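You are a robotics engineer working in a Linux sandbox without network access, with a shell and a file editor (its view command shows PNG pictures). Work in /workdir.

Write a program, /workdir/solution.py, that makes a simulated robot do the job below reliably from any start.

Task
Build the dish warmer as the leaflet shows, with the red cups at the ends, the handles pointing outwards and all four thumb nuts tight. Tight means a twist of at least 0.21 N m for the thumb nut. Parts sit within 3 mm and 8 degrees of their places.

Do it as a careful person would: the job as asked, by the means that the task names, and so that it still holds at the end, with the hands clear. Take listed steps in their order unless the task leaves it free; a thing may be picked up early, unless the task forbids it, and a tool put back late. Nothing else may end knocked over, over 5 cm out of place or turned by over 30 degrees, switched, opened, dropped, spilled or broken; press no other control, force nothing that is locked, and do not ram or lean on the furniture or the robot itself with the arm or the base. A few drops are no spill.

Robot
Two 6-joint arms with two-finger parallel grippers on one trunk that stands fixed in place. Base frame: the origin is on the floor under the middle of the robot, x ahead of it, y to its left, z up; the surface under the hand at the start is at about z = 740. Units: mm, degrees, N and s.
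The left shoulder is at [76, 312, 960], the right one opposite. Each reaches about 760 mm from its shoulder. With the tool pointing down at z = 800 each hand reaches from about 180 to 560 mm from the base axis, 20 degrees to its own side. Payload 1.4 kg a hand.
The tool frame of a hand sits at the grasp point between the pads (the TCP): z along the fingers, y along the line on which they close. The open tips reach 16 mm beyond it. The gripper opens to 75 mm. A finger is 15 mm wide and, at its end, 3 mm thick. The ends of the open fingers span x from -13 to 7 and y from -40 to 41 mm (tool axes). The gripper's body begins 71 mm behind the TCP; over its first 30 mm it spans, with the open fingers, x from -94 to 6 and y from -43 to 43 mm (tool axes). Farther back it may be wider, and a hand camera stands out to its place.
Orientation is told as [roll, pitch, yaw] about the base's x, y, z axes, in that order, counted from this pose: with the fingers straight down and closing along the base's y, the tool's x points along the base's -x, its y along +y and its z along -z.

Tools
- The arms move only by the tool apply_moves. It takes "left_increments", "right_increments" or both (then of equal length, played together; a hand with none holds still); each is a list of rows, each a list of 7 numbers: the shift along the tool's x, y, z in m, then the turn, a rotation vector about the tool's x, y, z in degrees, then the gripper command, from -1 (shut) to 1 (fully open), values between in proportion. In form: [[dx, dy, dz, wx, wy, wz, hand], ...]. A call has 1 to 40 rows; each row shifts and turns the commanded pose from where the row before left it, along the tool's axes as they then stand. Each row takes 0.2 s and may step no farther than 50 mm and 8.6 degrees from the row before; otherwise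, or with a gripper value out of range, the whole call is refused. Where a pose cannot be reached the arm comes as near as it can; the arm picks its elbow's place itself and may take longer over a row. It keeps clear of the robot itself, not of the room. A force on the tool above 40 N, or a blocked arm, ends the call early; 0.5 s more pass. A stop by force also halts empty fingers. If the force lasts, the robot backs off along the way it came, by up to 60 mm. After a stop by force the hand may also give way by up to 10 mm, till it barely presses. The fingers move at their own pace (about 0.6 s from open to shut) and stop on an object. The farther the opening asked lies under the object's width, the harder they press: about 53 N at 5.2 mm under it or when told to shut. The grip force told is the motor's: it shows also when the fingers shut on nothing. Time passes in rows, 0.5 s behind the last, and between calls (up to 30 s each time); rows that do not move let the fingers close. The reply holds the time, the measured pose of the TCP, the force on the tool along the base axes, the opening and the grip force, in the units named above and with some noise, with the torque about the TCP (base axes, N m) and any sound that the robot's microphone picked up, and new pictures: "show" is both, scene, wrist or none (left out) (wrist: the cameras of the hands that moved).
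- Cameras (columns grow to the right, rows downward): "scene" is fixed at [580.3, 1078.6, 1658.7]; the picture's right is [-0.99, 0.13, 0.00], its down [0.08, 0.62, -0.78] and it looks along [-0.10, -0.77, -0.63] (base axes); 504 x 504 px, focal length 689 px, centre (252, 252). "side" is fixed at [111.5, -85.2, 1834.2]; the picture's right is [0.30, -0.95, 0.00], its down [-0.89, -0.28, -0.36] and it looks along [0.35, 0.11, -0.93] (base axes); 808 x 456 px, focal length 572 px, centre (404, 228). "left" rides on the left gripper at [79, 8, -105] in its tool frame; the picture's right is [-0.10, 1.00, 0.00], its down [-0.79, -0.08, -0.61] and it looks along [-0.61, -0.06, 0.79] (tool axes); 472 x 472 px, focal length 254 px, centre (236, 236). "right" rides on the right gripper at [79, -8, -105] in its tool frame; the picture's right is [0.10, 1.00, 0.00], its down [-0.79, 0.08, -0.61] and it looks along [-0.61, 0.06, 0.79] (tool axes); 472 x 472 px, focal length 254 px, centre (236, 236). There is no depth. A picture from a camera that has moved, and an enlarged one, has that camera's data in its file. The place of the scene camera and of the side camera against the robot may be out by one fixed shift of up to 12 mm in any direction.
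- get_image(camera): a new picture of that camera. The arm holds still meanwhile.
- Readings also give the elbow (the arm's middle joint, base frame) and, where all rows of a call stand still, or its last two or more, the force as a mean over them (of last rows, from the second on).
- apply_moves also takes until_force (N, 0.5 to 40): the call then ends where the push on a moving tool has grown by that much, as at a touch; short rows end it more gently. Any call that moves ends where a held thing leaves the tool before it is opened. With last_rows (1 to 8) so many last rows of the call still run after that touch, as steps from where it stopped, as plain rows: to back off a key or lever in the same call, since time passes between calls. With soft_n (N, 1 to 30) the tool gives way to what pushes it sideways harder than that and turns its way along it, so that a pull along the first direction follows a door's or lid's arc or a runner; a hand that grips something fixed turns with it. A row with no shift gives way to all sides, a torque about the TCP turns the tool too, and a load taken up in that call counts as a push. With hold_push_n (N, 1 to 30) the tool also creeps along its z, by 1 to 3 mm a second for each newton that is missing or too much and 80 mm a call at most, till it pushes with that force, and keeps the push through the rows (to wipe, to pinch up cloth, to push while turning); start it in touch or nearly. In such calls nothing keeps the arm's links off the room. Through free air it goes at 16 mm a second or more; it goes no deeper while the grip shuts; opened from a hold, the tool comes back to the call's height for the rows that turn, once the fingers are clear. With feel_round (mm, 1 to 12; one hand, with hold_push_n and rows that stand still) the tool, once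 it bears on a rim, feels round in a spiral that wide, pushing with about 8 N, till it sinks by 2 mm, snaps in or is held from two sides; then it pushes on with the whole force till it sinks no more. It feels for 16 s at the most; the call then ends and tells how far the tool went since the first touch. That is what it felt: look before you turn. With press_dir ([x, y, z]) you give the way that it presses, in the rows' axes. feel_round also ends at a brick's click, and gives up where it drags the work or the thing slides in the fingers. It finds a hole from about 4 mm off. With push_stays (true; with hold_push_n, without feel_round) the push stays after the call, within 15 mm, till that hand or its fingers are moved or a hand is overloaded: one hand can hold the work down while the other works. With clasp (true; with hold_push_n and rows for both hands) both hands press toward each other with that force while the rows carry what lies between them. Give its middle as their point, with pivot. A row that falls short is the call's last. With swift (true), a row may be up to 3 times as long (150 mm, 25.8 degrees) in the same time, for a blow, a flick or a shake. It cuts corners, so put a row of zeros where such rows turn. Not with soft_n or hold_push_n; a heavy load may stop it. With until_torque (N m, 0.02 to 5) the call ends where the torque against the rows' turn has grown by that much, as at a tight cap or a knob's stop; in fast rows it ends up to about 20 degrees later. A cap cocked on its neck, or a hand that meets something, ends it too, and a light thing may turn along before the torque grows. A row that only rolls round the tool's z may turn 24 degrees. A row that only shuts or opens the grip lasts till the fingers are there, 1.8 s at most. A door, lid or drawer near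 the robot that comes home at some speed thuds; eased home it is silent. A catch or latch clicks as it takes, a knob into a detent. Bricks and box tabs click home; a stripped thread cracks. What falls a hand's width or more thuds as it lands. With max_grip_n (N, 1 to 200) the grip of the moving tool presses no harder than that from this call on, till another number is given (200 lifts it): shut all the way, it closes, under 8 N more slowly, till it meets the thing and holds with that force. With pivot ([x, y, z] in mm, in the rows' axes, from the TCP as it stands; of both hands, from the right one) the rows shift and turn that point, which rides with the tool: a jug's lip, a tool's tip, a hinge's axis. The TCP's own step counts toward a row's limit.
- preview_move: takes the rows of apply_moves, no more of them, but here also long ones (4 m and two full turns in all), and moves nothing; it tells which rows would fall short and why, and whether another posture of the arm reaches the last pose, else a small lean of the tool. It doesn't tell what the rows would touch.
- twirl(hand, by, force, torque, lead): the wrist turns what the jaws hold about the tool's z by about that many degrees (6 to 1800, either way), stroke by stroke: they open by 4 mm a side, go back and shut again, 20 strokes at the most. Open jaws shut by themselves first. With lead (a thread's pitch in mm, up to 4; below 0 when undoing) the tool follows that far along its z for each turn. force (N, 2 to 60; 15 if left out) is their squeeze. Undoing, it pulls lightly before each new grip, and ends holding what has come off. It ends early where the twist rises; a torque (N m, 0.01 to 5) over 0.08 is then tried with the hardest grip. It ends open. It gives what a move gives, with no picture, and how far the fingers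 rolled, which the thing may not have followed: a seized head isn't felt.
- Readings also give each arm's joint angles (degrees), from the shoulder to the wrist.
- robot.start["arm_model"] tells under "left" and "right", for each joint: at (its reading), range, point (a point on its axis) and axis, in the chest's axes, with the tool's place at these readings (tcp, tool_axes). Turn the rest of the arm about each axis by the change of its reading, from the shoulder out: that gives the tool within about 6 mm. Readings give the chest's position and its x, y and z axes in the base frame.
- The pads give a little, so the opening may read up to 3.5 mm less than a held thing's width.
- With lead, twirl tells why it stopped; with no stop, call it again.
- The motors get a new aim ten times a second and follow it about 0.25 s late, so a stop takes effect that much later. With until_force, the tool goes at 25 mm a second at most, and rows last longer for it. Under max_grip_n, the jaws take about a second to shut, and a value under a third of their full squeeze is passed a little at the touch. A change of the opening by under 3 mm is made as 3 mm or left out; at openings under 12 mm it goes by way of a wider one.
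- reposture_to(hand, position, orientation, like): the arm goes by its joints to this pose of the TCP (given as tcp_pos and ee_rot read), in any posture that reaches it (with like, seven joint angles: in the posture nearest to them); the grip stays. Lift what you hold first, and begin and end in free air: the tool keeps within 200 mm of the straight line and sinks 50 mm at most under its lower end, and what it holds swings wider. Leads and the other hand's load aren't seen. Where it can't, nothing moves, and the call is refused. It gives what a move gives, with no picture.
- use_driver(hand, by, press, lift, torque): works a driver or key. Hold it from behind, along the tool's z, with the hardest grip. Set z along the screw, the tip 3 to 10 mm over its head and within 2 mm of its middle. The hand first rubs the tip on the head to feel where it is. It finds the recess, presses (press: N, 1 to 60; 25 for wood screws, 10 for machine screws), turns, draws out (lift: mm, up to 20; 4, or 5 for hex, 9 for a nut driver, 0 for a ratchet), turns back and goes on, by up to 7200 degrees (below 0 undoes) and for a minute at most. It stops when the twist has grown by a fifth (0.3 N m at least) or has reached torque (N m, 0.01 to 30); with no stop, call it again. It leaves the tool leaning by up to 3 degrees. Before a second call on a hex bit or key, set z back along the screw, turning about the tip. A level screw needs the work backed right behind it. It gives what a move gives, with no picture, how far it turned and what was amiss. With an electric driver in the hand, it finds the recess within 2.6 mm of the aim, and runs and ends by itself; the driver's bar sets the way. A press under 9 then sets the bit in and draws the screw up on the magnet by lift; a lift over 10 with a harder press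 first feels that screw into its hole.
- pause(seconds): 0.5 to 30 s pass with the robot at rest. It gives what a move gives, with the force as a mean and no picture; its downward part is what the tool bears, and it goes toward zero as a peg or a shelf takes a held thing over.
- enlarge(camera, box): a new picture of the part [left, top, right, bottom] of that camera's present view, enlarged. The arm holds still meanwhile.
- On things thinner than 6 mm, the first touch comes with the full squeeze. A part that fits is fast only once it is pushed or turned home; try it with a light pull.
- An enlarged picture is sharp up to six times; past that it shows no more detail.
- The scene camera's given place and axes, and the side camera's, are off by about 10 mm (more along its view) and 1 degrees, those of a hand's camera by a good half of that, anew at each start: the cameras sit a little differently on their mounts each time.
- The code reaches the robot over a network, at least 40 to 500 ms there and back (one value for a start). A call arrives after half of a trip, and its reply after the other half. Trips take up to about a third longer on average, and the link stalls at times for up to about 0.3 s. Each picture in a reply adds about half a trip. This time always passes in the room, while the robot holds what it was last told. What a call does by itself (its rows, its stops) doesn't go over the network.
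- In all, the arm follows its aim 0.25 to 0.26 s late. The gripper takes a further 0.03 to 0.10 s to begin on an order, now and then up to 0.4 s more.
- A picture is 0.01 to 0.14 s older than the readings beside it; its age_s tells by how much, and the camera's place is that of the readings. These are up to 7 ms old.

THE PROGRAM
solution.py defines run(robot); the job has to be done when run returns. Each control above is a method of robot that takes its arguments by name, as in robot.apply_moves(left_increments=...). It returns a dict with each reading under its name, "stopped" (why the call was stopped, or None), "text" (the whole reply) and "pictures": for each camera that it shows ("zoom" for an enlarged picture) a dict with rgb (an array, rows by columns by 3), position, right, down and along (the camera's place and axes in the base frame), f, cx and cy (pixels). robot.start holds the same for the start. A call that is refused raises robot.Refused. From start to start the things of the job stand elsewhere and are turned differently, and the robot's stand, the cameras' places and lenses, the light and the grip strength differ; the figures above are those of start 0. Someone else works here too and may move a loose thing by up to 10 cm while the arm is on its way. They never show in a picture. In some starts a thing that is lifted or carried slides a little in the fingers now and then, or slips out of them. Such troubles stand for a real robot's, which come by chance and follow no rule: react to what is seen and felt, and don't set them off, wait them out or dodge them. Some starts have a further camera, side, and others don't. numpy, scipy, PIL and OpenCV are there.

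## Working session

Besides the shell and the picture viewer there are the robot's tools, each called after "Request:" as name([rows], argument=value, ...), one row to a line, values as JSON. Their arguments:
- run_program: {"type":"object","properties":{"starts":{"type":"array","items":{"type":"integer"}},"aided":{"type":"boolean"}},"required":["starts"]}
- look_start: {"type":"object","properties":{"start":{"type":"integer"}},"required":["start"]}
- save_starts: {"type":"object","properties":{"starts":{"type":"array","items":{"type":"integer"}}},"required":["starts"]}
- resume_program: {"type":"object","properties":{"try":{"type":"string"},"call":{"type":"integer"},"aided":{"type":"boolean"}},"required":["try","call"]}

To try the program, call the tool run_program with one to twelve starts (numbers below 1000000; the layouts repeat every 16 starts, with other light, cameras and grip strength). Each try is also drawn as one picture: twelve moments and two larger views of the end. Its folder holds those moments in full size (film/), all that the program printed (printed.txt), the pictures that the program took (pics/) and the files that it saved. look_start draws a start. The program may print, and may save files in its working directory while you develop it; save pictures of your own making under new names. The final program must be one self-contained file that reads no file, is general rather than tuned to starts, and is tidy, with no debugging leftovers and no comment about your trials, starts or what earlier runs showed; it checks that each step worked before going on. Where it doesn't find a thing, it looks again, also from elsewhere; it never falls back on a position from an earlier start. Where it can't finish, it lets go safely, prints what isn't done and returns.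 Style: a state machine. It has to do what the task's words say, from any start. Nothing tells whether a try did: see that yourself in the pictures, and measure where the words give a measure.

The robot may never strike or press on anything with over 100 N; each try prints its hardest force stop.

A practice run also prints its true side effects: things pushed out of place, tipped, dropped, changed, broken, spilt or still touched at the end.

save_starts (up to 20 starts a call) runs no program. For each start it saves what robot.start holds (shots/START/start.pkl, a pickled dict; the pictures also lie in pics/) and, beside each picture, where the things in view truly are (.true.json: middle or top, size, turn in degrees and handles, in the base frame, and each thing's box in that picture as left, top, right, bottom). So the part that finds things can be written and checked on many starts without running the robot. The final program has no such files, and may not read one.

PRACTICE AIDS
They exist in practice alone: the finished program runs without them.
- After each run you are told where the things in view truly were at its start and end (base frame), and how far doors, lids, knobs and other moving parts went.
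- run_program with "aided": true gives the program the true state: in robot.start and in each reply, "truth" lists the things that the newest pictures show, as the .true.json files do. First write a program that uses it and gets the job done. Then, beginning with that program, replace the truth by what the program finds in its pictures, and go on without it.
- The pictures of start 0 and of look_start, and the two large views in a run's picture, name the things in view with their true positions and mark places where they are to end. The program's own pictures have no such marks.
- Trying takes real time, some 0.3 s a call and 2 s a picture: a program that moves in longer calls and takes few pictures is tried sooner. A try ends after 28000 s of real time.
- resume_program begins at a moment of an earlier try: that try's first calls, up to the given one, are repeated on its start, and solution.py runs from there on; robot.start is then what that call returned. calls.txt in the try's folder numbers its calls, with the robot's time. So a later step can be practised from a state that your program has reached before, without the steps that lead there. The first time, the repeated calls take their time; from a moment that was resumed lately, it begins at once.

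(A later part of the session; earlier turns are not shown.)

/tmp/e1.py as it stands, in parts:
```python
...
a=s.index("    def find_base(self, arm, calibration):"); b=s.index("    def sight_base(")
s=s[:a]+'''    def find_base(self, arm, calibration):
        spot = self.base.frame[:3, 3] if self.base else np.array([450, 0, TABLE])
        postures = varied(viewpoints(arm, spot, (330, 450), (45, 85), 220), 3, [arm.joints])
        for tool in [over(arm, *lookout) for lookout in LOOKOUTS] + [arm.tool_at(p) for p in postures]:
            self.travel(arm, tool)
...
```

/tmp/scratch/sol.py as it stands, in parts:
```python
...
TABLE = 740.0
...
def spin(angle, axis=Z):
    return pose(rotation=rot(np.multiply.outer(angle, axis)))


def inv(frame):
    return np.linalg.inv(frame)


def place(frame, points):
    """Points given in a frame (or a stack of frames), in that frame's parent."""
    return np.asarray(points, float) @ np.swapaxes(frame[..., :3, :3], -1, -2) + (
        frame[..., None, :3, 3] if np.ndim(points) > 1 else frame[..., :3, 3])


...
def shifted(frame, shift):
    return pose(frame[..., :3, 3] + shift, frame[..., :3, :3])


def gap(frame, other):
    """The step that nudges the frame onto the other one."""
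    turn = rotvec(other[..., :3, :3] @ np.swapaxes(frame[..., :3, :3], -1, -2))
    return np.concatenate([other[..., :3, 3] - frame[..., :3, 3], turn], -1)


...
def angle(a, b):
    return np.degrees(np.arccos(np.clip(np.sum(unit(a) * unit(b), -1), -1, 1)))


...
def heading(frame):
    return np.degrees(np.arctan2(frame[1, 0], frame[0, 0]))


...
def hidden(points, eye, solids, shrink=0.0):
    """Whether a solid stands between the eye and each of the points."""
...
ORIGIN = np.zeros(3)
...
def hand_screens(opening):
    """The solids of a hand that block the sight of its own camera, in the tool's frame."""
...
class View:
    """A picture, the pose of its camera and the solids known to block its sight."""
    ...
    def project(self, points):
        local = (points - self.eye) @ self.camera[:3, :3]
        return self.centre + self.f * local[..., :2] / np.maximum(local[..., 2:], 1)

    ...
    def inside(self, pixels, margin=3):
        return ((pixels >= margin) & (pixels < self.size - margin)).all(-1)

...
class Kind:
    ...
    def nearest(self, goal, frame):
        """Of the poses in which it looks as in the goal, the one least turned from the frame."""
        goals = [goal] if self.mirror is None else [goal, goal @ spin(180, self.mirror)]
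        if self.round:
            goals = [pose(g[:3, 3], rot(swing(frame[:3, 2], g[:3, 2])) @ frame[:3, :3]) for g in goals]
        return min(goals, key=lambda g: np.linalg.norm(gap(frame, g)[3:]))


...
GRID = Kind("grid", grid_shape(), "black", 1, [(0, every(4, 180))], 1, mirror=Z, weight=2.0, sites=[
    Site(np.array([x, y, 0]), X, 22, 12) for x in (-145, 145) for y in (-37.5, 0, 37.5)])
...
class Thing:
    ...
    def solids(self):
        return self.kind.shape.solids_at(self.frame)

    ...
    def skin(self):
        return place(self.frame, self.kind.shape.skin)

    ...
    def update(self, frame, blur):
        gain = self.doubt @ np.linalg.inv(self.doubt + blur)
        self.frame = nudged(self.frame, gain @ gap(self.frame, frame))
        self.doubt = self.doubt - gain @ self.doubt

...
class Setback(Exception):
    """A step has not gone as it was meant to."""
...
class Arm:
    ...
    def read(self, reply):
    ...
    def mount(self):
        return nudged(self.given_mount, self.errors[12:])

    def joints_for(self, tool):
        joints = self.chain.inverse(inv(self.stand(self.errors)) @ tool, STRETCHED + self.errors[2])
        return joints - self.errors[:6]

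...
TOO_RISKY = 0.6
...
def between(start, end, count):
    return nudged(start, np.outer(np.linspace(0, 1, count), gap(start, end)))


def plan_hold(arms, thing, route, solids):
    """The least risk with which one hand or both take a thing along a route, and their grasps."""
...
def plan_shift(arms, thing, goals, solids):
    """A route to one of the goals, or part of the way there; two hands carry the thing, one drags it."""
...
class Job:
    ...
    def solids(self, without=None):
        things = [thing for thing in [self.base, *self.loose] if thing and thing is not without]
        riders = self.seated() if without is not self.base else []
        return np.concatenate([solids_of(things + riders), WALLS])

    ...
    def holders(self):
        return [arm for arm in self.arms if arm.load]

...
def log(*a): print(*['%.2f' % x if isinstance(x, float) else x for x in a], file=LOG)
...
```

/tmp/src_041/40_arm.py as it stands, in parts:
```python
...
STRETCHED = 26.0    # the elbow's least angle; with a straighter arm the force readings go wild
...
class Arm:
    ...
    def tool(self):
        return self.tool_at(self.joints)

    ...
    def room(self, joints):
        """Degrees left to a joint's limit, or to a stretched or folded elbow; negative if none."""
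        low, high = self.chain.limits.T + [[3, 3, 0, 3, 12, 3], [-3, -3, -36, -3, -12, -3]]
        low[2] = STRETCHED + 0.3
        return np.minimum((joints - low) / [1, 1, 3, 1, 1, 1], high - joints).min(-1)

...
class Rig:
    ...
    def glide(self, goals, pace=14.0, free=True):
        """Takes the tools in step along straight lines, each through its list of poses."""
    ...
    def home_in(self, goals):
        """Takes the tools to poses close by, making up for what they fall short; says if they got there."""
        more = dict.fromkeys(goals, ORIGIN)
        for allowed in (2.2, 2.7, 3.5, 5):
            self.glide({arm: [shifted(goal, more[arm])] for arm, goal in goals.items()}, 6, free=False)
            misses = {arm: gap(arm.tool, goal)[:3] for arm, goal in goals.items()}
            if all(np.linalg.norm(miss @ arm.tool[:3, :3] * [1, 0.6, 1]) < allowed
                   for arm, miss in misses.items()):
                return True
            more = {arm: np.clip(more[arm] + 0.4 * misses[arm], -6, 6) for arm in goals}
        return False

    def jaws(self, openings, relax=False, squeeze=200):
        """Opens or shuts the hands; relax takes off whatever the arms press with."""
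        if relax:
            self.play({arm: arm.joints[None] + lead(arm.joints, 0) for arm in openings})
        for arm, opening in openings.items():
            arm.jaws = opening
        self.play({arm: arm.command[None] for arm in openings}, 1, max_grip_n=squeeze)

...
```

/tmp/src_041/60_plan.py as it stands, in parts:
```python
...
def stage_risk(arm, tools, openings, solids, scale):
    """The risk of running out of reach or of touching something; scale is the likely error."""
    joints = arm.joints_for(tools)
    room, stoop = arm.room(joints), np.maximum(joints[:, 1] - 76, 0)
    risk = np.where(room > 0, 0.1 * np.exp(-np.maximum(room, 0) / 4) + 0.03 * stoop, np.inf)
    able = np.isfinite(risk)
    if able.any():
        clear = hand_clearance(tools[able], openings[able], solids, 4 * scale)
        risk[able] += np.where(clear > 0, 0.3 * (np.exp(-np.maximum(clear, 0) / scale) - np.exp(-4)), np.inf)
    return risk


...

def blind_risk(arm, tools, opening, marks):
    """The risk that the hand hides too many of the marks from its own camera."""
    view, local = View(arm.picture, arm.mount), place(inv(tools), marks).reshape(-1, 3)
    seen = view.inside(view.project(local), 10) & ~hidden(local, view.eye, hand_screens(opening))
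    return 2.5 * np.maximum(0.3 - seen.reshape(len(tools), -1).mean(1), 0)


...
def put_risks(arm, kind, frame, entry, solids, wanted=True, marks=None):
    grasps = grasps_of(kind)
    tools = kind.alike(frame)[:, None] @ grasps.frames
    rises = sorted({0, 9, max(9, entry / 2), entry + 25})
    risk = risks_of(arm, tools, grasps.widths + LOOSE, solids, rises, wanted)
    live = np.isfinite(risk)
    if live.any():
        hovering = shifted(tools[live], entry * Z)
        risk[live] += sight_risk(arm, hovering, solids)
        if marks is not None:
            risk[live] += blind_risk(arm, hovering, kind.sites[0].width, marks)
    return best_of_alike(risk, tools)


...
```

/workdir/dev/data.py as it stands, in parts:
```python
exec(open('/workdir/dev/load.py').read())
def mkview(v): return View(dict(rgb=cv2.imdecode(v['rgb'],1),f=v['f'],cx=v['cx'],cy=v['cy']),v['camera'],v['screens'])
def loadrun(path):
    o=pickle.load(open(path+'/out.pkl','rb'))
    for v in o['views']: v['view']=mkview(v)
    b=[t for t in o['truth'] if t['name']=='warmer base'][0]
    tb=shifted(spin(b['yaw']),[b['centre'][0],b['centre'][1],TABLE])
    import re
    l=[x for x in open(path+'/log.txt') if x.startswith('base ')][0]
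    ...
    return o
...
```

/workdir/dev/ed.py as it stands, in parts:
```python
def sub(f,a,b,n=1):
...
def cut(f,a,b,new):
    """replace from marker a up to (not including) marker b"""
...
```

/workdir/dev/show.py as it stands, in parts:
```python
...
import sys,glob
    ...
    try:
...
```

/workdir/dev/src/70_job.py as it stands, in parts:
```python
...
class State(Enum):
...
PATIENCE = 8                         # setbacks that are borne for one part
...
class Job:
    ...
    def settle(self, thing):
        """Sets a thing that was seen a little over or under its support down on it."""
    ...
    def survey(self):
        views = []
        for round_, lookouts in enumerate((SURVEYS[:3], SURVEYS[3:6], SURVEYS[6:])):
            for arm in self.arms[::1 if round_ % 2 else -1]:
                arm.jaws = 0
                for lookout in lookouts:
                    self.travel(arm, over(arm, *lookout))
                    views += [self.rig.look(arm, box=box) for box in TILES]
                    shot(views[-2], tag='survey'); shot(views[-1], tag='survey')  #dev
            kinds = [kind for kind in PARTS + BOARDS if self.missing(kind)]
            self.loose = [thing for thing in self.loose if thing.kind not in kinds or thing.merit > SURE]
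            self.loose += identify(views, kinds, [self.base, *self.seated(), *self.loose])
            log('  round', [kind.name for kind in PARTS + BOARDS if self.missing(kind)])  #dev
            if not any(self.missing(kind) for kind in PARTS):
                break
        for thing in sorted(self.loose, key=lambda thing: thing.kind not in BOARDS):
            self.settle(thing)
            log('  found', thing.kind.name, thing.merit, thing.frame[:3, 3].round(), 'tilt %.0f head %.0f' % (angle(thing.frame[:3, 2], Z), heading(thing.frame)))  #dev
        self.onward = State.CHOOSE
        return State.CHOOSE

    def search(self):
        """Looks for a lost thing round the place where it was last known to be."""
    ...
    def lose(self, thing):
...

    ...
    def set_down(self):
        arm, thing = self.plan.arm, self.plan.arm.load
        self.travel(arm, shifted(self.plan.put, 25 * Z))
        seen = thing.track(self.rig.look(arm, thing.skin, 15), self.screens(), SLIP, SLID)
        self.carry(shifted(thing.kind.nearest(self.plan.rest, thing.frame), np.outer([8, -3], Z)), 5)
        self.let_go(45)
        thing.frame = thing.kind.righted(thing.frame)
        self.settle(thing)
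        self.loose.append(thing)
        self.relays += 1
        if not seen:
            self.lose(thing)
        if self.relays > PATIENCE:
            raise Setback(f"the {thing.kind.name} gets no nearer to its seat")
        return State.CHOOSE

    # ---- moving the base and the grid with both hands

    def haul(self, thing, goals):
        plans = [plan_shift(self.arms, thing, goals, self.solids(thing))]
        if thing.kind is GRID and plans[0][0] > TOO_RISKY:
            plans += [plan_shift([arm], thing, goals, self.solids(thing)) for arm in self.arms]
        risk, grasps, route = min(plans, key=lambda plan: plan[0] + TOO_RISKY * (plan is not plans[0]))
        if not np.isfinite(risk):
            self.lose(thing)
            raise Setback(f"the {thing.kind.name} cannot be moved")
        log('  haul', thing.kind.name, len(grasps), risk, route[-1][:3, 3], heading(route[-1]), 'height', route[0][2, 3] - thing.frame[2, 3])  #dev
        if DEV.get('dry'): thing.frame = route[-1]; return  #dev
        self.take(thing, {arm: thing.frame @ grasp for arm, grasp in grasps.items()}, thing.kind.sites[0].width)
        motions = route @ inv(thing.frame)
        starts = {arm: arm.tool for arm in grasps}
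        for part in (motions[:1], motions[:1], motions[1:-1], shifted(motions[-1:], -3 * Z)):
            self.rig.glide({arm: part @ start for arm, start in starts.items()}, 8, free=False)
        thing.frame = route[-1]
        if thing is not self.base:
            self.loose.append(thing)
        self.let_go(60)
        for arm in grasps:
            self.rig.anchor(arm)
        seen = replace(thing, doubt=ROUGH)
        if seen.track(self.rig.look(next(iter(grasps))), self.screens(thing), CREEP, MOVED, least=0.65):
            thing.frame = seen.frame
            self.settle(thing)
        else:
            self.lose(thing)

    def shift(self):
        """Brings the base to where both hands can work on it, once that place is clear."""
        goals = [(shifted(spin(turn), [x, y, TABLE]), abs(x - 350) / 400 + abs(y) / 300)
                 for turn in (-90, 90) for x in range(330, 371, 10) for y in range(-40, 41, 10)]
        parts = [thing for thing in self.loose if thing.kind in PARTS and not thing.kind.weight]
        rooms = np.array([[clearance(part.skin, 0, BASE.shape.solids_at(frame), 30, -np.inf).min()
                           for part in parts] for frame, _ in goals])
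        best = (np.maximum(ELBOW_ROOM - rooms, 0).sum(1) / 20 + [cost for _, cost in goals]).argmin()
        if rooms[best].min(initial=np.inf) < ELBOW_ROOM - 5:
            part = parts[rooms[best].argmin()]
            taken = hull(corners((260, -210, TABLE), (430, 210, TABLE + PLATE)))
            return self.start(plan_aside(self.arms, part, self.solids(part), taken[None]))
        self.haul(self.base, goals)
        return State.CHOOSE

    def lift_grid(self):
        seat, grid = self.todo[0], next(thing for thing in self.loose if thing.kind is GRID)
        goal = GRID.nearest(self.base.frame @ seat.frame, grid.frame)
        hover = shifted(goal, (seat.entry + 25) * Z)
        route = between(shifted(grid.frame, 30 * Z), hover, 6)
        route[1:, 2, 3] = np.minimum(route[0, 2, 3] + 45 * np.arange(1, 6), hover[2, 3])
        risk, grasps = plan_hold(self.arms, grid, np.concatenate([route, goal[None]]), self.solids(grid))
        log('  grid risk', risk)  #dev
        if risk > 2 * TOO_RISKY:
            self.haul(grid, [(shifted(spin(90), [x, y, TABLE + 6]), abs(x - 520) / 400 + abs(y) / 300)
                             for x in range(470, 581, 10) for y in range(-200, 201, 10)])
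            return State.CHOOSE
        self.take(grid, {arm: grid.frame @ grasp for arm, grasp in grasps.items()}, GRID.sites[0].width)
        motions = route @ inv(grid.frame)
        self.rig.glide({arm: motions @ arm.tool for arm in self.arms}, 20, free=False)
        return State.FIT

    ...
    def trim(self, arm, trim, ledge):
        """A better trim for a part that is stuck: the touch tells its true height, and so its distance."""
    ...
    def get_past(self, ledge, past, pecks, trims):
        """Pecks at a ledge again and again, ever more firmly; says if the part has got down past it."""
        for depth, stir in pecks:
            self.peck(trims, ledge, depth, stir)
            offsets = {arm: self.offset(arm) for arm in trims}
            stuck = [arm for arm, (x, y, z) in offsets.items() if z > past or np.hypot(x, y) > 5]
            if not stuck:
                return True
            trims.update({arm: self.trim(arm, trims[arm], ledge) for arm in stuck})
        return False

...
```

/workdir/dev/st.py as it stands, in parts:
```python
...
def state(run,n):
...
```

```bash
cd /workdir; cat > /tmp/t.py <<'E'
exec(open('/workdir/dev/st.py').read())
import re
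rows=[]
for d in sorted(glob.glob('/workdir/runs/0[34]*')):
    run=os.path.basename(d)
    if run[:3]<'038': continue
    try: L=open(d+'/log.txt').read()
    except: continue
    for part in L.split('== FIT call ')[1:]:
        n=int(part.split()[0]); body=part.split('\n== ')[0]
        try: job=state(run,n)
        except Exception as e: continue
        h=job.holders()
        if len(h)!=1: continue
        arm=h[0]; put=job.plan.put; eye=place(put,arm.mount[:3,3]); steep=angle(place(put,12*Z)-eye,-Z)
        rows.append((arm.load.kind.name,steep,body.count('stuck'),'SETBACK' in body,run,n))
for k in ('pillar','snuffer','thumb nut','tea light','red cup','blue cup','handle'):
    for lo,hi in ((0,8),(8,15),(15,22),(22,30),(30,40),(40,55),(55,99)):
        r=[x for x in rows if x[0]==k and lo<=x[1]<hi]
        if r: print(k,lo,hi,len(r),'stuck %.2f'%np.mean([x[2] for x in r]),'max',max(x[2] for x in r),'setbacks',sum(x[3] for x in r))
E
python3 /tmp/t.py
```

```text
pillar 0 8 1 stuck 9.00 max 9 setbacks 1
pillar 8 15 20 stuck 1.20 max 9 setbacks 3
pillar 15 22 10 stuck 0.30 max 1 setbacks 0
pillar 22 30 9 stuck 0.11 max 1 setbacks 0
pillar 30 40 5 stuck 2.40 max 4 setbacks 0
pillar 40 55 6 stuck 1.50 max 2 setbacks 1
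pillar 55 99 82 stuck 0.88 max 12 setbacks 0
snuffer 8 15 2 stuck 4.50 max 7 setbacks 0
snuffer 22 30 2 stuck 0.50 max 1 setbacks 0
snuffer 30 40 15 stuck 0.20 max 1 setbacks 0
snuffer 40 55 2 stuck 0.50 max 1 setbacks 0
snuffer 55 99 12 stuck 0.58 max 3 setbacks 1
thumb nut 0 8 6 stuck 0.50 max 3 setbacks 1
thumb nut 8 15 7 stuck 0.14 max 1 setbacks 0
thumb nut 15 22 3 stuck 2.00 max 5 setbacks 0
thumb nut 22 30 4 stuck 2.00 max 5 setbacks 0
thumb nut 30 40 55 stuck 0.58 max 9 setbacks 1
thumb nut 40 55 3 stuck 1.00 max 2 setbacks 0
thumb nut 55 99 52 stuck 1.00 max 9 setbacks 1
tea light 22 30 8 stuck 0.62 max 1 setbacks 0
tea light 30 40 86 stuck 0.29 max 2 setbacks 1
tea light 40 55 8 stuck 0.50 max 1 setbacks 0
tea light 55 99 27 stuck 0.44 max 1 setbacks 0
red cup 15 22 1 stuck 0.00 max 0 setbacks 0
red cup 22 30 5 stuck 0.00 max 0 setbacks 0
red cup 30 40 39 stuck 0.03 max 1 setbacks 0
red cup 40 55 5 stuck 0.20 max 1 setbacks 0
red cup 55 99 15 stuck 0.73 max 1 setbacks 0
blue cup 22 30 12 stuck 0.17 max 2 setbacks 0
blue cup 30 40 45 stuck 0.29 max 9 setbacks 1
blue cup 40 55 8 stuck 0.12 max 1 setbacks 0
blue cup 55 99 2 stuck 0.00 max 0 setbacks 0
handle 8 15 6 stuck 1.00 max 4 setbacks 0
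handle 30 40 4 stuck 0.50 max 2 setbacks 0
handle 40 55 29 stuck 0.72 max 7 setbacks 0
handle 55 99 24 stuck 0.50 max 2 setbacks 1
```

```bash
cd /workdir; cp -r dev/src /tmp/src_041b; (python3 dev/dry.py runs/041_start{119,129,130,131,132,133,134,136} > /tmp/a0.txt & python3 dev/dry.py runs/041_start{139,140,143,144} runs/040_start{121,122,109,110} > /tmp/b0.txt; wait); cat > /tmp/e.py <<'E'
exec(open('/workdir/dev/ed.py').read())
cut('40_arm.py','''        more = dict.fromkeys(goals, ORIGIN)''','''    def jaws(''','''        more = dict.fromkeys(goals, ORIGIN)    # for the arms that are not there yet
        for allowed in (2.2, 2.7, 3.5, 4, 4.5, 5, 5, 5):
            self.glide({arm: [shifted(goals[arm], more[arm])] for arm in more}, 6, free=False)
            misses = {arm: gap(arm.tool, goals[arm])[:3] for arm in more}
            more = {arm: np.clip(more[arm] + 0.4 * miss, -6, 6) for arm, miss in misses.items()
                    if np.linalg.norm(miss @ arm.tool[:3, :3] * [1, 0.6, 1]) > allowed}
            if not more:
                return True
        return False

''')
sub('60_plan.py','''    room, stoop = arm.room(joints), np.maximum(joints[:, 1] - 76, 0)
    risk = np.where(room > 0, 0.1 * np.exp(-np.maximum(room, 0) / 4) + 0.03 * stoop, np.inf)
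''','''    room = arm.room(joints)
    strain = np.maximum(joints[:, 1] - 76, 0) + np.maximum(STRETCHED + 7 - joints[:, 2], 0)
    risk = np.where(room > 0, 0.1 * np.exp(-np.maximum(room, 0) / 4) + 0.03 * strain, np.inf)
''')
sub('60_plan.py','''def blind_risk(arm, tools, opening, marks):
    """The risk that the hand hides too many of the marks from its own camera."""
    view, local = View(arm.picture, arm.mount), place(inv(tools), marks).reshape(-1, 3)
    seen = view.inside(view.project(local), 10) & ~hidden(local, view.eye, hand_screens(opening))
    return 2.5 * np.maximum(0.3 - seen.reshape(len(tools), -1).mean(1), 0)
''','''def blind_risk(arm, tools, kind, marks):
    """The risk that the camera sees too few of the marks, or a tall part from too steeply above."""
    view, local = View(arm.picture, arm.mount), place(inv(tools), marks).reshape(-1, 3)
    seen = view.inside(view.project(local), 10) & ~hidden(local, view.eye, hand_screens(kind.sites[0].width))
    steepness = np.clip((20 - angle(tools[:, :3, :3] @ (view.eye - 12 * Z), Z)) / 8, 0, 1)
    return (2.5 * np.maximum(0.3 - seen.reshape(len(tools), -1).mean(1), 0)
            + steepness * (np.ptp(kind.shape.skin[:, 2]) / 110) ** 2)
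''')
sub('60_plan.py','blind_risk(arm, hovering, kind.sites[0].width, marks)','blind_risk(arm, hovering, kind, marks)')
sub('70_job.py','''            trims.update({arm: self.trim(arm, trims[arm], ledge) for arm in stuck})
''','''            beside = [arm for arm in stuck if offsets[arm][2] < ledge - 4]
            if beside:
                self.rig.glide({arm: [shifted(arm.tool, (ledge + 10 - offsets[arm][2]) * Z)] for arm in trims},
                               free=False)
            for arm in stuck:
                trims[arm] = trims[arm] / 2 if arm in beside else self.trim(arm, trims[arm], ledge)
''')
E
python3 /tmp/e.py;  (python3 dev/dry.py runs/041_start{119,129,130,131,132,133,134,136} > /tmp/a.txt & python3 dev/dry.py runs/041_start{139,140,143,144} runs/040_start{121,122,109,110} > /tmp/b.txt; wait); paste -d'\n' <(cat /tmp/a0.txt /tmp/b0.txt) <(cat /tmp/a.txt /tmp/b.txt) | sed 's/tea light/tl/g; s/pillar/pi/g; s/thumb nut/nut/g; s/snuffer/sn/g; s/handle/ha/g;s/04._start//'
```

```text
119 L7 OK 13s blue cup l 0.01 8/8 relay; HAUL base x2 0.23 (340,0,-90) h40; grid inf; HAUL grid x2 0.66 (571,-144,90) h8; grid 0.47; ha r 0.87 37/45 relay; ha r 0.32 30/30
119 L7 OK 15s blue cup l 0.01 8/8 relay; HAUL base x2 0.23 (340,0,-90) h40; grid inf; HAUL grid x2 0.66 (571,-144,90) h8; grid 0.47; ha r 0.87 37/45 relay; ha r 0.32 30/30
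129 L1 OK 12s blue cup l 0.01 0/0 relay; HAUL base x2 0.22 (340,0,-90) h40; grid inf; HAUL grid x2 0.58 (520,-40,90) h8; grid 0.28; ha r 0.42 31/38
129 L1 OK 15s blue cup l 0.01 0/0 relay; HAUL base x2 0.22 (340,0,-90) h40; pi l 0.34 45/45 relay; grid inf; HAUL grid x2 0.58 (520,-40,90) h8; grid 0.28; ha r 0.42 31/38
130 L2 OK 11s HAUL base x2 0.13 (350,-30,-90) h8; grid inf; HAUL grid x2 0.55 (574,-17,91) h8; grid 0.33; ha r 0.44 38/38 relay
130 L2 OK 11s HAUL base x2 0.13 (350,-30,-90) h8; grid inf; HAUL grid x2 0.55 (574,-17,91) h8; grid 0.33; ha r 0.44 38/38 relay
131 L3 OK 12s HAUL base x2 0.18 (340,0,-90) h40; tl l 0.47 30/30; grid inf; HAUL grid x1 0.22 (520,40,90) h3; grid 0.29; ha r 0.40 15/15 relay; ha r 0.27 23/23
131 L3 OK 12s HAUL base x2 0.18 (340,0,-90) h40; tl l 0.47 30/30; grid inf; HAUL grid x1 0.22 (520,40,90) h3; grid 0.29; ha r 0.42 15/15 relay; ha r 0.29 30/30
132 L4 OK 11s HAUL base x2 0.19 (330,0,-90) h40; tl l 0.28 30/30; grid inf; HAUL grid x2 0.65 (569,-142,90) h8; grid 0.47; ha r 0.51 38/38 relay; ha r 0.26 23/23
132 L4 OK 11s HAUL base x2 0.19 (330,0,-90) h40; tl l 0.28 30/30; grid inf; HAUL grid x2 0.65 (569,-142,90) h8; grid 0.47; ha r 0.51 38/38 relay; ha r 0.26 30/30
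133 L5 OK 17s HAUL base x2 0.20 (350,0,90) h8; tl l 0.27 30/30; tl l 0.27 30/30; tl l 0.27 30/30; tl l 0.27 30/30; pi l 0.49 45/0 relay; grid inf; HAUL grid x1 0.49 (597,-3,90) h3; grid 0.41; ha r 0.45 23/22 relay; ha r 0.29 30/30; ha r 0.87 39/45 relay; ha r 0.34 8/8
133 L5 OK 17s HAUL base x2 0.20 (350,0,90) h8; tl l 0.27 30/30; tl l 0.27 30/30; tl l 0.27 30/30; tl l 0.27 30/30; pi l 0.50 45/0 relay; grid inf; HAUL grid x1 0.49 (597,-3,90) h3; grid 0.41; ha r 0.46 23/22 relay; ha r 0.31 30/30; ha r 0.87 39/45 relay; ha r 0.34 8/8
134 L6 OK 12s HAUL base x2 0.19 (330,0,-90) h40; pi l 0.41 38/52 relay; grid 0.92; ha r 0.41 30/30
134 L6 OK 12s HAUL base x2 0.19 (330,0,-90) h40; pi l 0.41 38/52 relay; grid 1.49; HAUL grid x2 0.89 (520,-20,90) h8; grid 0.28; ha r 0.41 30/30
136 L8 OK 12s red cup l 0.01 0/0 relay; HAUL base x2 0.21 (350,-10,-90) h40; tl l 0.27 30/30; pi l 0.35 45/45; grid inf; HAUL grid x1 0.19 (520,-170,90) h3; grid 0.34; ha r 0.42 30/30
136 L8 OK 14s red cup l 0.01 0/0 relay; HAUL base x2 0.21 (350,-10,-90) h40; tl l 0.27 30/30; pi l 0.43 45/45 relay; grid inf; HAUL grid x1 0.19 (520,-170,90) h3; grid 0.34; ha r 0.42 30/30
139 L11 OK 24s HAUL base x2 0.14 (350,-30,-90) h8; tl l 0.26 22/22; tl l 0.32 37/38; sn r 0.57 15/0 relay; sn r 0.40 37/52; pi l 0.34 38/53; pi l 0.61 15/15 relay; grid inf; HAUL grid x2 0.58 (575,-60,89) h8; grid 0.34
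139 L11 OK 29s HAUL base x2 0.14 (350,-30,-90) h8; tl l 0.26 22/22; tl l 0.32 37/38; sn r 0.57 15/0 relay; sn r 0.40 37/52; pi l 0.33 45/45 relay; pi l 0.63 15/15 relay; grid inf; HAUL grid x2 0.58 (575,-60,89) h8; grid 0.34
140 L12 OK 11s HAUL base x2 0.15 (330,0,90) h8; tl l 0.33 26/38; tl l 0.46 45/45; grid inf; HAUL grid x2 0.59 (520,50,90) h8; grid 0.29; ha r 0.41 30/30; nut r 0.27 11/38
140 L12 OK 12s HAUL base x2 0.15 (330,0,90) h8; tl l 0.33 26/38; tl l 0.46 45/45; grid inf; HAUL grid x2 0.59 (520,50,90) h8; grid 0.29; ha r 0.41 30/30; nut r 0.29 11/38
143 L15 OK 11s HAUL base x2 0.13 (350,-40,-90) h8; tl l 0.25 15/15; tl l 0.26 21/30; pi l 0.36 45/45 relay; grid 1.03; ha r 0.42 15/15
143 L15 OK 11s HAUL base x2 0.13 (350,-40,-90) h8; tl l 0.25 15/15; tl l 0.26 21/30; pi l 0.36 45/45 relay; grid 1.03; ha r 0.44 8/8
144 L0 OK 20s HAUL base x2 0.15 (350,0,90) h8; sn r 0.42 0/15 relay; grid inf; HAUL grid x2 0.54 (573,4,90) h8; grid 0.32; ha r 0.27 45/45
144 L0 OK 19s HAUL base x2 0.15 (350,0,90) h8; sn r 0.42 23/23 relay; sn l 0.32 45/45; grid inf; HAUL grid x2 0.54 (573,4,90) h8; grid 0.32; ha r 0.27 45/45
121 L9 OK 20s HAUL base x2 0.14 (340,0,-90) h8; tl l 0.29 30/30; tl l 0.39 26/45; sn r 0.67 15/0 relay; sn r 0.41 37/53; grid inf; HAUL grid x2 0.60 (580,-13,91) h8; grid 0.34; ha r 0.27 30/30
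121 L9 OK 18s HAUL base x2 0.14 (340,0,-90) h8; tl l 0.29 30/30; tl l 0.39 26/45; sn r 0.67 15/0 relay; sn r 0.41 37/53; grid inf; HAUL grid x2 0.60 (580,-13,91) h8; grid 0.34; ha r 0.27 30/30
122 L10 OK 12s HAUL base x2 0.13 (350,0,-90) h8; pi l 0.31 45/45 relay; grid inf; HAUL grid x2 0.54 (571,-7,88) h8; grid 0.32; ha r 0.28 30/30
122 L10 OK 11s HAUL base x2 0.13 (350,0,-90) h8; pi l 0.31 45/45 relay; grid inf; HAUL grid x2 0.54 (571,-7,88) h8; grid 0.32; ha r 0.28 30/30
109 L13 OK 12s HAUL base x2 0.11 (350,0,-90) h8; pi l 0.37 45/45 relay; grid inf; HAUL grid x2 0.53 (573,-4,89) h8; grid 0.32; ha r 0.45 30/30
109 L13 OK 11s HAUL base x2 0.11 (350,0,-90) h8; pi l 0.37 45/45 relay; grid inf; HAUL grid x2 0.53 (573,-4,89) h8; grid 0.32; ha r 0.45 30/30
110 L14 OK 10s HAUL base x2 0.18 (350,-10,-90) h40; tl l 0.26 15/30; grid 0.82; ha r 0.41 30/30
110 L14 OK 9s HAUL base x2 0.18 (350,-10,-90) h40; tl l 0.26 15/30; grid 1.07; ha r 0.41 30/30
```

```bash
cd /workdir; cat > /tmp/t.py <<'E'
exec(open('/workdir/dev/st.py').read())
import re
for run in ('041_start134','039_start102','041_start143','040_start110','040_start111','041_start119','041_start132','041_start129','041_start140','041_start130'):
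    try: L=open('/workdir/runs/%s/log.txt'%run).read()
    except Exception as e: print(run,'-'); continue
    n=int(L.split('== LIFT_GRID call ')[1].split()[0]); job=state(run,n)
    seat, grid = job.todo[0], next(thing for thing in job.loose if thing.kind is GRID)
    goal = GRID.nearest(job.base.frame @ seat.frame, grid.frame)
    hover = shifted(goal, (seat.entry + 25) * Z)
    route = between(shifted(grid.frame, 30 * Z), hover, 6)
    route[1:, 2, 3] = np.minimum(route[0, 2, 3] + 45 * np.arange(1, 6), hover[2, 3])
    risk, grasps = plan_hold(job.arms, grid, np.concatenate([route, goal[None]]), job.solids(grid))
    def js(g): return g and [(a.hand[0],a.joints_for(grid.frame@f)[1:3].round().tolist()) for a,f in g.items()]
    print(run,grid.frame[:2,3].round(),round(heading(grid.frame)),'direct %.2f'%risk,js(grasps))
    goals=[(shifted(spin(90), [x, y, TABLE + 6]), abs(x - 520) / 400 + abs(y) / 300) for x in range(470, 581, 10) for y in range(-200, 201, 10)]
    for arms in (job.arms,job.arms[:1],job.arms[1:]):
        r,g,ro=plan_shift(arms,grid,goals,job.solids(grid)); print('    %.2f'%r,js(g),ro is not None and ro[-1][:2,3].round())
E
python3 /tmp/t.py
```

```text
041_start134 [642. -40.] 89 direct 1.62 [('l', [76.0, 32.0]), ('r', [66.0, 54.0])]
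    0.91 [('l', [72.0, 50.0]), ('r', [71.0, 48.0])] [520. -20.]
    0.37 [('l', [72.0, 50.0])] [520. -20.]
    0.31 [('r', [71.0, 48.0])] [520. -20.]
039_start102 [640. -38.] 89 direct 0.99 [('l', [74.0, 36.0]), ('r', [65.0, 56.0])]
    0.89 [('l', [71.0, 52.0]), ('r', [71.0, 49.0])] [520. -20.]
    0.36 [('l', [71.0, 52.0])] [520. -20.]
    0.30 [('r', [71.0, 49.0])] [520. -20.]
041_start143 [656. -61.] 87 direct 0.99 [('l', [74.0, 39.0]), ('r', [67.0, 51.0])]
    0.57 [('l', [69.0, 56.0]), ('r', [62.0, 67.0])] [574. -55.]
    0.31 [('l', [69.0, 56.0])] [574. -55.]
    0.35 [('r', [73.0, 44.0])] [520. -50.]
040_start110 [639. -63.] 94 direct 0.77 [('l', [65.0, 57.0]), ('r', [72.0, 46.0])]
    0.56 [('l', [65.0, 57.0]), ('r', [72.0, 46.0])] [520. -40.]
    0.23 [('l', [65.0, 57.0])] [520. -40.]
    0.21 [('r', [66.0, 53.0])] [520. -40.]
040_start111 [657. -63.] 87 direct inf None
    0.72 [('l', [76.0, 37.0]), ('r', [66.0, 62.0])] [520. -50.]
    0.40 [('l', [76.0, 37.0])] [520. -50.]
    0.22 [('r', [59.0, 69.0])] [520. -50.]
041_start119 [ 648. -149.] 90 direct inf None
    0.66 [('l', [69.0, 54.0]), ('r', [70.0, 51.0])] [ 571. -144.]
    0.36 [('l', [69.0, 54.0])] [ 571. -144.]
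    0.20 [('r', [64.0, 57.0])] [ 520. -140.]
041_start132 [ 644. -159.] 91 direct inf None
    0.65 [('l', [69.0, 54.0]), ('r', [69.0, 53.0])] [ 569. -142.]
    0.36 [('l', [69.0, 54.0])] [ 569. -142.]
    0.19 [('r', [64.0, 59.0])] [ 520. -130.]
041_start129 [645. -74.] 89 direct inf None
    0.58 [('l', [70.0, 47.0]), ('r', [70.0, 52.0])] [520. -40.]
    0.28 [('l', [70.0, 47.0])] [520. -40.]
    0.20 [('r', [64.0, 58.0])] [520. -40.]
041_start140 [647.  65.] 92 direct inf None
    0.59 [('l', [67.0, 53.0]), ('r', [74.0, 42.0])] [520.  50.]
    0.20 [('l', [65.0, 56.0])] [520.  50.]
    0.29 [('r', [70.0, 46.0])] [520.  50.]
041_start130 [656. -12.] 93 direct inf None
    0.55 [('l', [67.0, 56.0]), ('r', [69.0, 53.0])] [574. -17.]
    0.27 [('l', [67.0, 56.0])] [574. -17.]
    0.28 [('r', [69.0, 53.0])] [574. -17.]
```

```bash
cd /workdir; cat > /tmp/e.py <<'E'
exec(open('/workdir/dev/ed.py').read())
sub('70_job.py','''        self.loose.append(thing)
        self.relays += 1
        if not seen:
            self.lose(thing)
        if self.relays > PATIENCE:
            raise Setback(f"the {thing.kind.name} gets no nearer to its seat")
        return State.CHOOSE
''','''        self.loose.append(thing)
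        if not seen:
            self.lose(thing)
        return self.relayed(thing)

    def relayed(self, thing):
        self.relays += 1
        if self.relays > PATIENCE:
            raise Setback(f"the {thing.kind.name} gets no nearer to its place")
        return State.CHOOSE
''')
sub('70_job.py','''        if DEV.get('dry'): thing.frame = route[-1]; return  #dev''','''        if DEV.get('dry'): thing.frame = route[-1]; return self.relayed(thing)  #dev''')
sub('70_job.py','''            self.settle(thing)
        else:
            self.lose(thing)

''','''            self.settle(thing)
        else:
            self.lose(thing)
        return self.relayed(thing)

''')
sub('70_job.py','''        self.haul(self.base, goals)
        return State.CHOOSE
''','''        return self.haul(self.base, goals)
''')
sub('70_job.py','''        if risk > 2 * TOO_RISKY:
            self.haul(grid, [(shifted(spin(90), [x, y, TABLE + 6]), abs(x - 520) / 400 + abs(y) / 300)
                             for x in range(470, 581, 10) for y in range(-200, 201, 10)])
            return State.CHOOSE
''','''        if risk > TOO_RISKY + 0.2 * (1 + self.relays):
            return self.haul(grid, [
                (shifted(spin(90), [x, y, TABLE + 6]), abs(x - 520) / 400 + abs(y) / 300)
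                for x in range(470, 581, 10) for y in range(-200, 201, 10)])
''')
E
python3 /tmp/e.py; python3 dev/dry.py runs/041_start{134,143} runs/040_start110; grep -n "== CHOOSE call 156" runs/041_start139/log.txt; echo /workdir/runs/041_start139/state0156.pkl > dev/resume.txt; dev/build.sh 5; tail -3 runs/041_start139/calls.txt; sed -n 150,160p runs/041_start139/calls.txt | cut -c1-100
```

```text
041_start134 L6 OK 12s HAUL base x2 0.19 (330,0,-90) h40; pillar l 0.41 38/52 relay; grid 1.49; HAUL grid x2 0.89 (520,-20,90) h8; grid 0.28; handle r 0.41 30/30
041_start143 L15 OK 12s HAUL base x2 0.13 (350,-40,-90) h8; tea light l 0.25 15/15; tea light l 0.26 21/30; pillar l 0.36 45/45 relay; grid 1.03; HAUL grid x2 0.57 (574,-55,89) h8; grid 0.34; handle r 0.44 8/8
040_start110 L14 OK 10s HAUL base x2 0.18 (350,-10,-90) h40; tea light l 0.26 15/30; grid 1.07; HAUL grid x2 0.56 (520,-40,90) h8; grid 0.28; handle r 0.41 30/30
222:== CHOOSE call 156 t 281.90 cpu 33.52
2490 solution.py
501 763.4 s reposture_to
502 764.2 s reposture_to
503 766.8 s apply_moves
150 274.4 s apply_moves
151 275.6 s apply_moves
152 276.4 s apply_moves
153 277.6 s apply_moves
154 280.3 s apply_moves
155 281.1 s reposture_to
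156 281.9 s reposture_to
157 286.8 s apply_moves
158 286.9 s enlarge
159 292.0 s apply_moves
160 292.1 s enlarge
```

Request:
resume_program(try="041_start139", call=156)

```text
start 139: the program ran to its end; ended at 402 s after 60 calls; force stops 0; side effects: none; picture: runs/042_start139/film.png
truly, at the start (base frame, mm): warmer base middle [504.0, -53.0, 792.0], turned -90.0 degrees; top grid middle [654.0, -60.0, 746.0], turned -92.0 degrees; candle cup middle [369.0, 316.0, 750.0], turned -130.0 degrees; tea light middle [573.0, 379.0, 756.0], turned 32.0 degrees; candle cup middle [469.0, 434.0, 756.0], turned -172.0 degrees; tea light middle [536.0, 320.0, 756.0], turned -90.0 degrees; candle cup middle [489.0, 181.0, 758.0], turned -90.0 degrees; tea light middle [536.0, 250.0, 756.0], turned -90.0 degrees; candle cup middle [391.0, 196.0, 750.0], turned -21.0 degrees; tea light middle [643.0, 206.0, 748.0], turned -98.0 degrees; china pillar middle [662.0, 394.0, 749.0], turned -90.0 degrees; china pillar middle [593.0, 320.0, 775.0], turned -90.0 degrees; china pillar middle [595.0, 115.0, 749.0], turned -29.0 degrees; china pillar middle [568.0, 199.0, 775.0], turned 92.0 degrees; wooden handle middle [549.0, -273.0, 756.0], turned 96.0 degrees; wooden handle middle [552.0, -377.0, 756.0], turned -89.0 degrees
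truly, at the end (base frame, mm): warmer base middle [349.0, -18.0, 792.0], turned -88.0 degrees; top grid middle [654.0, -60.0, 746.0], turned -92.0 degrees; candle cup middle [364.0, -108.0, 764.0], turned 92.0 degrees; tea light middle [573.0, 379.0, 756.0], turned 32.0 degrees; candle cup middle [362.0, -48.0, 764.0], turned 63.0 degrees; tea light middle [536.0, 320.0, 756.0], turned -90.0 degrees; candle cup middle [360.0, 13.0, 764.0], turned 46.0 degrees; tea light middle [359.0, 73.0, 774.0], turned 47.0 degrees; candle cup middle [358.0, 73.0, 764.0], turned 160.0 degrees; tea light middle [643.0, 206.0, 748.0], turned -98.0 degrees; china pillar middle [662.0, 394.0, 749.0], turned -90.0 degrees; china pillar middle [593.0, 320.0, 775.0], turned -90.0 degrees; china pillar middle [595.0, 115.0, 749.0], turned -29.0 degrees; china pillar middle [568.0, 199.0, 775.0], turned 92.0 degrees; wooden handle middle [549.0, -273.0, 756.0], turned 96.0 degrees; wooden handle middle [552.0, -377.0, 756.0], turned -89.0 degrees
Not done: tea light, tea light, tea light, snuffer, pillar, pillar, pillar, pillar, grid, handle, handle, thumb nut, thumb nut, thumb nut, thumb nut
```

```bash
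cd /workdir; grep -v " miss " runs/042_start139/log.txt | cut -c1-170 | head -60; python3 dev/show.py 042_start139 4 5 6 7 8 9 10 11 0.7
```

```text
== CHOOSE call 156 t 0 cpu 0.42
== SEARCH call 156 t 0 cpu 0.42
  likely [(np.float64(0.32), array([371., 309., 754.])), (np.float64(0.4), array([ 363., -118.,  764.])), (np.float64(0.4), array([ 363., -118.,  768.]))]
  searched red cup [(np.float64(0.61), array([388., 312., 764.]), 88)]
  likely [(np.float64(0.27), array([371., 309., 754.])), (np.float64(0.4), array([ 363., -118.,  764.])), (np.float64(0.4), array([ 363., -118.,  768.]))]
  searched red cup [(np.float64(0.63), array([388., 313., 764.]), 88)]
  likely [(np.float64(0.23), array([371., 309., 754.])), (np.float64(0.4), array([ 363., -118.,  764.])), (np.float64(0.4), array([ 363., -118.,  768.]))]
  searched red cup [(np.float64(0.66), array([387., 312., 764.]), 88)]
  likely [(np.float64(0.24), array([371., 309., 754.])), (np.float64(0.4), array([ 363., -118.,  764.])), (np.float64(0.4), array([ 363., -118.,  768.]))]
  searched red cup [(np.float64(0.68), array([387., 312., 764.]), 88)]
== CHOOSE call 164 t 304.60 cpu 1.43
  plan red cup left 0.21 relay [387. 312. 763.] lean 15/42 put [ 477. -111.  767.]
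== PICK call 164 t 304.60 cpu 2.89
    track red cup sup 0.72 seen 1.00 ev 89 [-1.1   0.28  0.02  0.15 -0.22  3.2 ] #4
    gripped [45.2] 47
    track red cup sup 0.67 seen 0.70 ev 59 [ 0.07  0.45 -0.2   0.78 -0.96 -0.83] #5
    in hand [-5.68  0.01 10.96] [-0.96 -0.01 -0.29]
== SET_DOWN call 172 t 322.10 cpu 3.37
    track red cup sup 0.75 seen 0.71 ev 66 [ 0.64 -4.8  -0.78  3.    0.83  0.6 ] #6
== CHOOSE call 178 t 334.30 cpu 3.62
  plan red cup right 0.02 direct [ 478. -121.  750.] lean 0/0 put [ 363. -118.  778.]
== PICK call 178 t 334.30 cpu 3.93
    track red cup sup 0.82 seen 1.00 ev 145 [-3.43  7.42 -1.42  0.36  0.4  -0.01] #7
    gripped [45.2] 47
    track red cup sup 0.80 seen 0.86 ev 127 [-0.44  2.05 -0.52  0.57  0.46 -0.02] #8
    in hand [-2.14  0.14 14.88] [ 0.01 -0.   -1.  ]
== FIT call 187 t 352.80 cpu 4.13
    track red cup sup 0.84 seen 0.87 ev 133 [-0.01  0.1  -0.22 -0.02 -0.06  0.  ] #9
    in hand [-2.16  0.12 14.94] [ 0.01 -0.   -1.  ]
    track base sup 0.75 seen 0.37 ev 179 [-0.87  1.1  -1.33 -0.05  0.09  0.14] #10
    offset [ 1.81 -0.98 27.63] tilt 0.78
    lowest 0
    track red cup sup 0.84 seen 0.86 ev 133 [ 0.05 -0.05  0.13  0.07 -0.05 -0.  ] #11
    in hand [-2.14  0.1  14.88] [ 0.01 -0.   -1.  ]
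    track base sup 0.72 seen 0.16 ev 149 [ 0.25 -0.13 -1.13 -0.42  0.12 -0.12] #12
    offset [ 1.29  0.42 10.84] tilt 0.35
    track red cup sup 0.88 seen 0.73 ev 117 [ 0.2  -0.46  0.57 -0.47 -0.25  0.  ] #13
    in hand [-2.    0.08 14.75] [ 0.01 -0.   -1.  ]
    track base sup 0.69 seen 0.14 ev 131 [ 0.03 -0.43 -0.26 -0.12  0.14 -0.18] #14
    offset [ 0.1  -0.01 -0.45] tilt 0.29
== CHECK call 196 t 365.60 cpu 5.05
    track base sup 0.63 seen 0.27 ev 228 [ 0.55 -0.57  1.26  0.16  0.1  -0.12] #15
    track red cup sup 0.85 seen 1.00 ev 150 [ 0.07 -0.33 -0.05  1.21 -0.09  0.  ] #16
  checked red cup True [ 0.07 -0.33 -0.05  1.2  -0.09 -0.  ]
== CHOOSE call 197 t 365.60 cpu 5.41
== CHOOSE call 197 t 365.60 cpu 5.41
  plan tea light left 0.15 direct [546. 239. 756.] lean 0/0 put [361.  62. 793.]
== PICK call 197 t 365.60 cpu 5.85
    track tea light sup 0.83 seen 1.00 ev 75 [-2.82 -0.22 -3.64 -1.92  0.63  0.  ] #17
    gripped [35.9] 38
    track tea light sup 0.87 seen 0.78 ev 64 [-0.25 -0.96  2.47 -1.39  0.9   0.  ] #18
    in hand [ 1.04 -0.28 15.65] [-0.02 -0.02 -1.  ]
== FIT call 206 t 383.40 cpu 6.05
    track tea light sup 0.91 seen 0.80 ev 69 [ 0.32  0.01  0.07 -0.44  0.74 -0.01] #19
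    in hand [ 1.14 -0.17 15.64] [-0.01 -0.02 -1.  ]
    track base sup 0.75 seen 0.59 ev 297 [-0.14  0.1  -1.88 -0.14  0.08  0.26] #20
    offset [-3.01  2.32 35.88] tilt 1.23
    lowest 1
    track tea light sup 0.88 seen 0.80 ev 66 [ 0.1   0.09  0.13 -0.61  1.57  0.05] #21
    in hand [ 1.22 -0.13 15.59] [ 0. -0. -1.]
```

View /tmp/v.png

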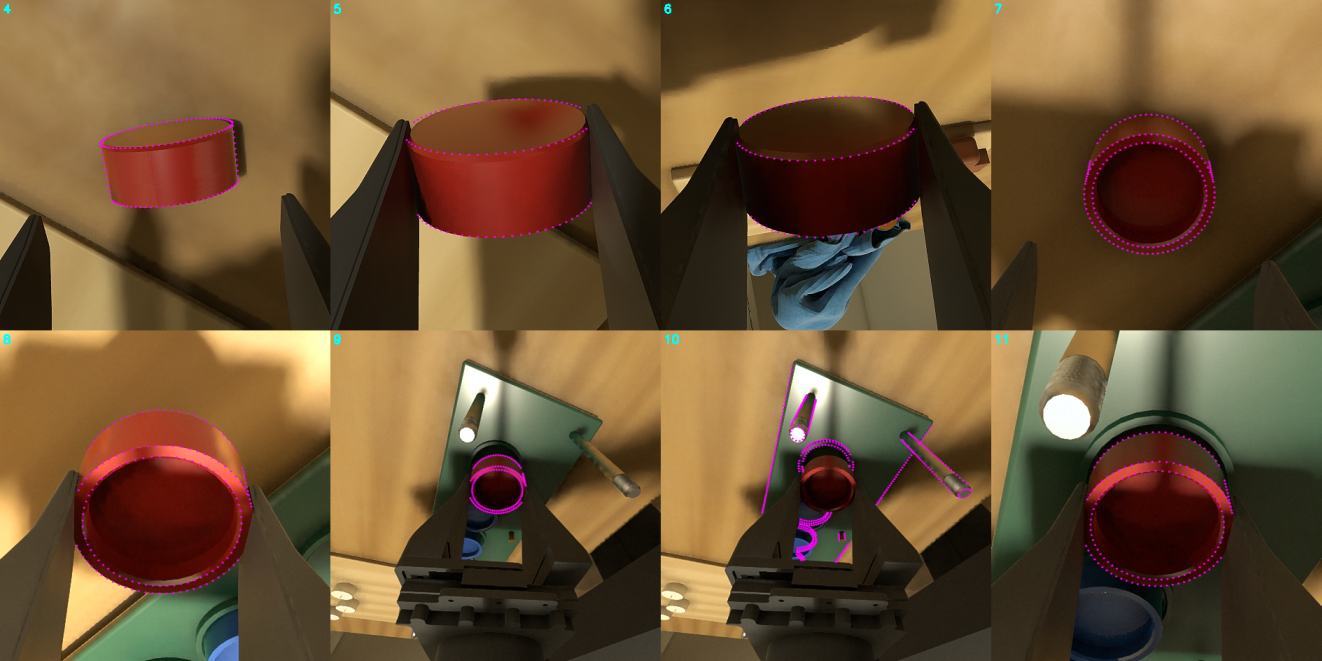

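```bash
cd /workdir; cat dev/src/*.py | grep -v '#dev$' | sed 's/  #final$//' > /tmp/final.py; wc /tmp/final.py; python3 -m pyflakes /tmp/final.py 2>&1 | head; python3 -m pycodestyle --version 2>&1 | head -1; awk 'length>110{print FNR": "length": "$0}' /tmp/final.py; echo; awk 'length>100' /tmp/final.py | wc -l; python3 - <<'E'
import ast,re,collections
s=open('/tmp/final.py').read(); t=ast.parse(s)
names=collections.Counter(re.findall(r'[A-Za-z_]\w*',s))
for n in ast.walk(t):
    if isinstance(n,(ast.FunctionDef,ast.ClassDef)) and names[n.name]<2: print('unused',n.name)
    if isinstance(n,ast.Name) and isinstance(n.ctx,ast.Store) and names[n.id]<2: print('unused var',n.id,n.lineno)
    if isinstance(n,ast.Attribute) and isinstance(n.ctx,ast.Store) and names[n.attr]<2: print('unused attr',n.attr)
    if isinstance(n,ast.alias) and names[(n.asname or n.name).split('.')[0]]<2: print('unused import',n.name)
for f in ast.walk(t):
    if isinstance(f,ast.FunctionDef):
        st={x.id for x in ast.walk(f) if isinstance(x,ast.Name) and isinstance(x.ctx,ast.Store)}|{a.arg for a in f.args.args}
        ld={x.id for x in ast.walk(f) if isinstance(x,ast.Name) and isinstance(x.ctx,ast.Load)}
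        u=st-ld-{'_','self'}
        if u: print(f.name,'unused',u)
print([f.name for f in ast.walk(t) if isinstance(f,(ast.FunctionDef,ast.ClassDef)) and not ast.get_docstring(f) and f.end_lineno-f.lineno>10])
E
```

```text
  2390  13985 113694 /tmp/final.py
python3.13: No module named pyflakes
python3.13: No module named pycodestyle
724: 111:          [UPRIGHT, (15, every(72)), (90, every(20))], 8, [Site(ORIGIN, Y, 47, 20)], round=True, stands=(0, 35))
1633: 112:     apart = np.linalg.norm(place(left, balls[:, :3])[:, None] - place(right, balls[:, :3])[:, :, None], axis=-1)
1810: 115:                 fitted = best_fit(view, finger_outline(arm.opening), np.eye(4), spread(7, 7, 0.6, 0.6), searches=4)
1918: 111:             guesses += [Thing(seat.kind, shifted(self.base.frame @ seat.frame, height * Z), spread(2, 4, 3, 1))
2080: 112:         self.take(thing, {arm: thing.frame @ grasp for arm, grasp in grasps.items()}, thing.kind.sites[0].width)
2174: 114:         self.lower([(ledge + 4) * Z, (ledge + 1) * Z, (ledge - depth) * Z, *stirs, (ledge - depth) * Z], trims, 3)
2197: 111:                 self.rig.glide({arm: [shifted(arm.tool, (ledge + 10 - offsets[arm][2]) * Z)] for arm in trims},
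2339: 113:             self.rig.glide({arm: [shifted(arm.tool, 25 * Z), shifted(backed_off(arm.tool), 15 * Z)]}, free=False)

75
unused run
['Kind', 'Thing', 'grasps_of', 'put_risks', 'State', 'Job', 'run', '__init__', '__init__', 'calibrate', 'find_base', 'survey', 'choose', 'set_down', 'haul', 'lift_grid', 'fit_part', 'check', 'tighten', 'recover']
```

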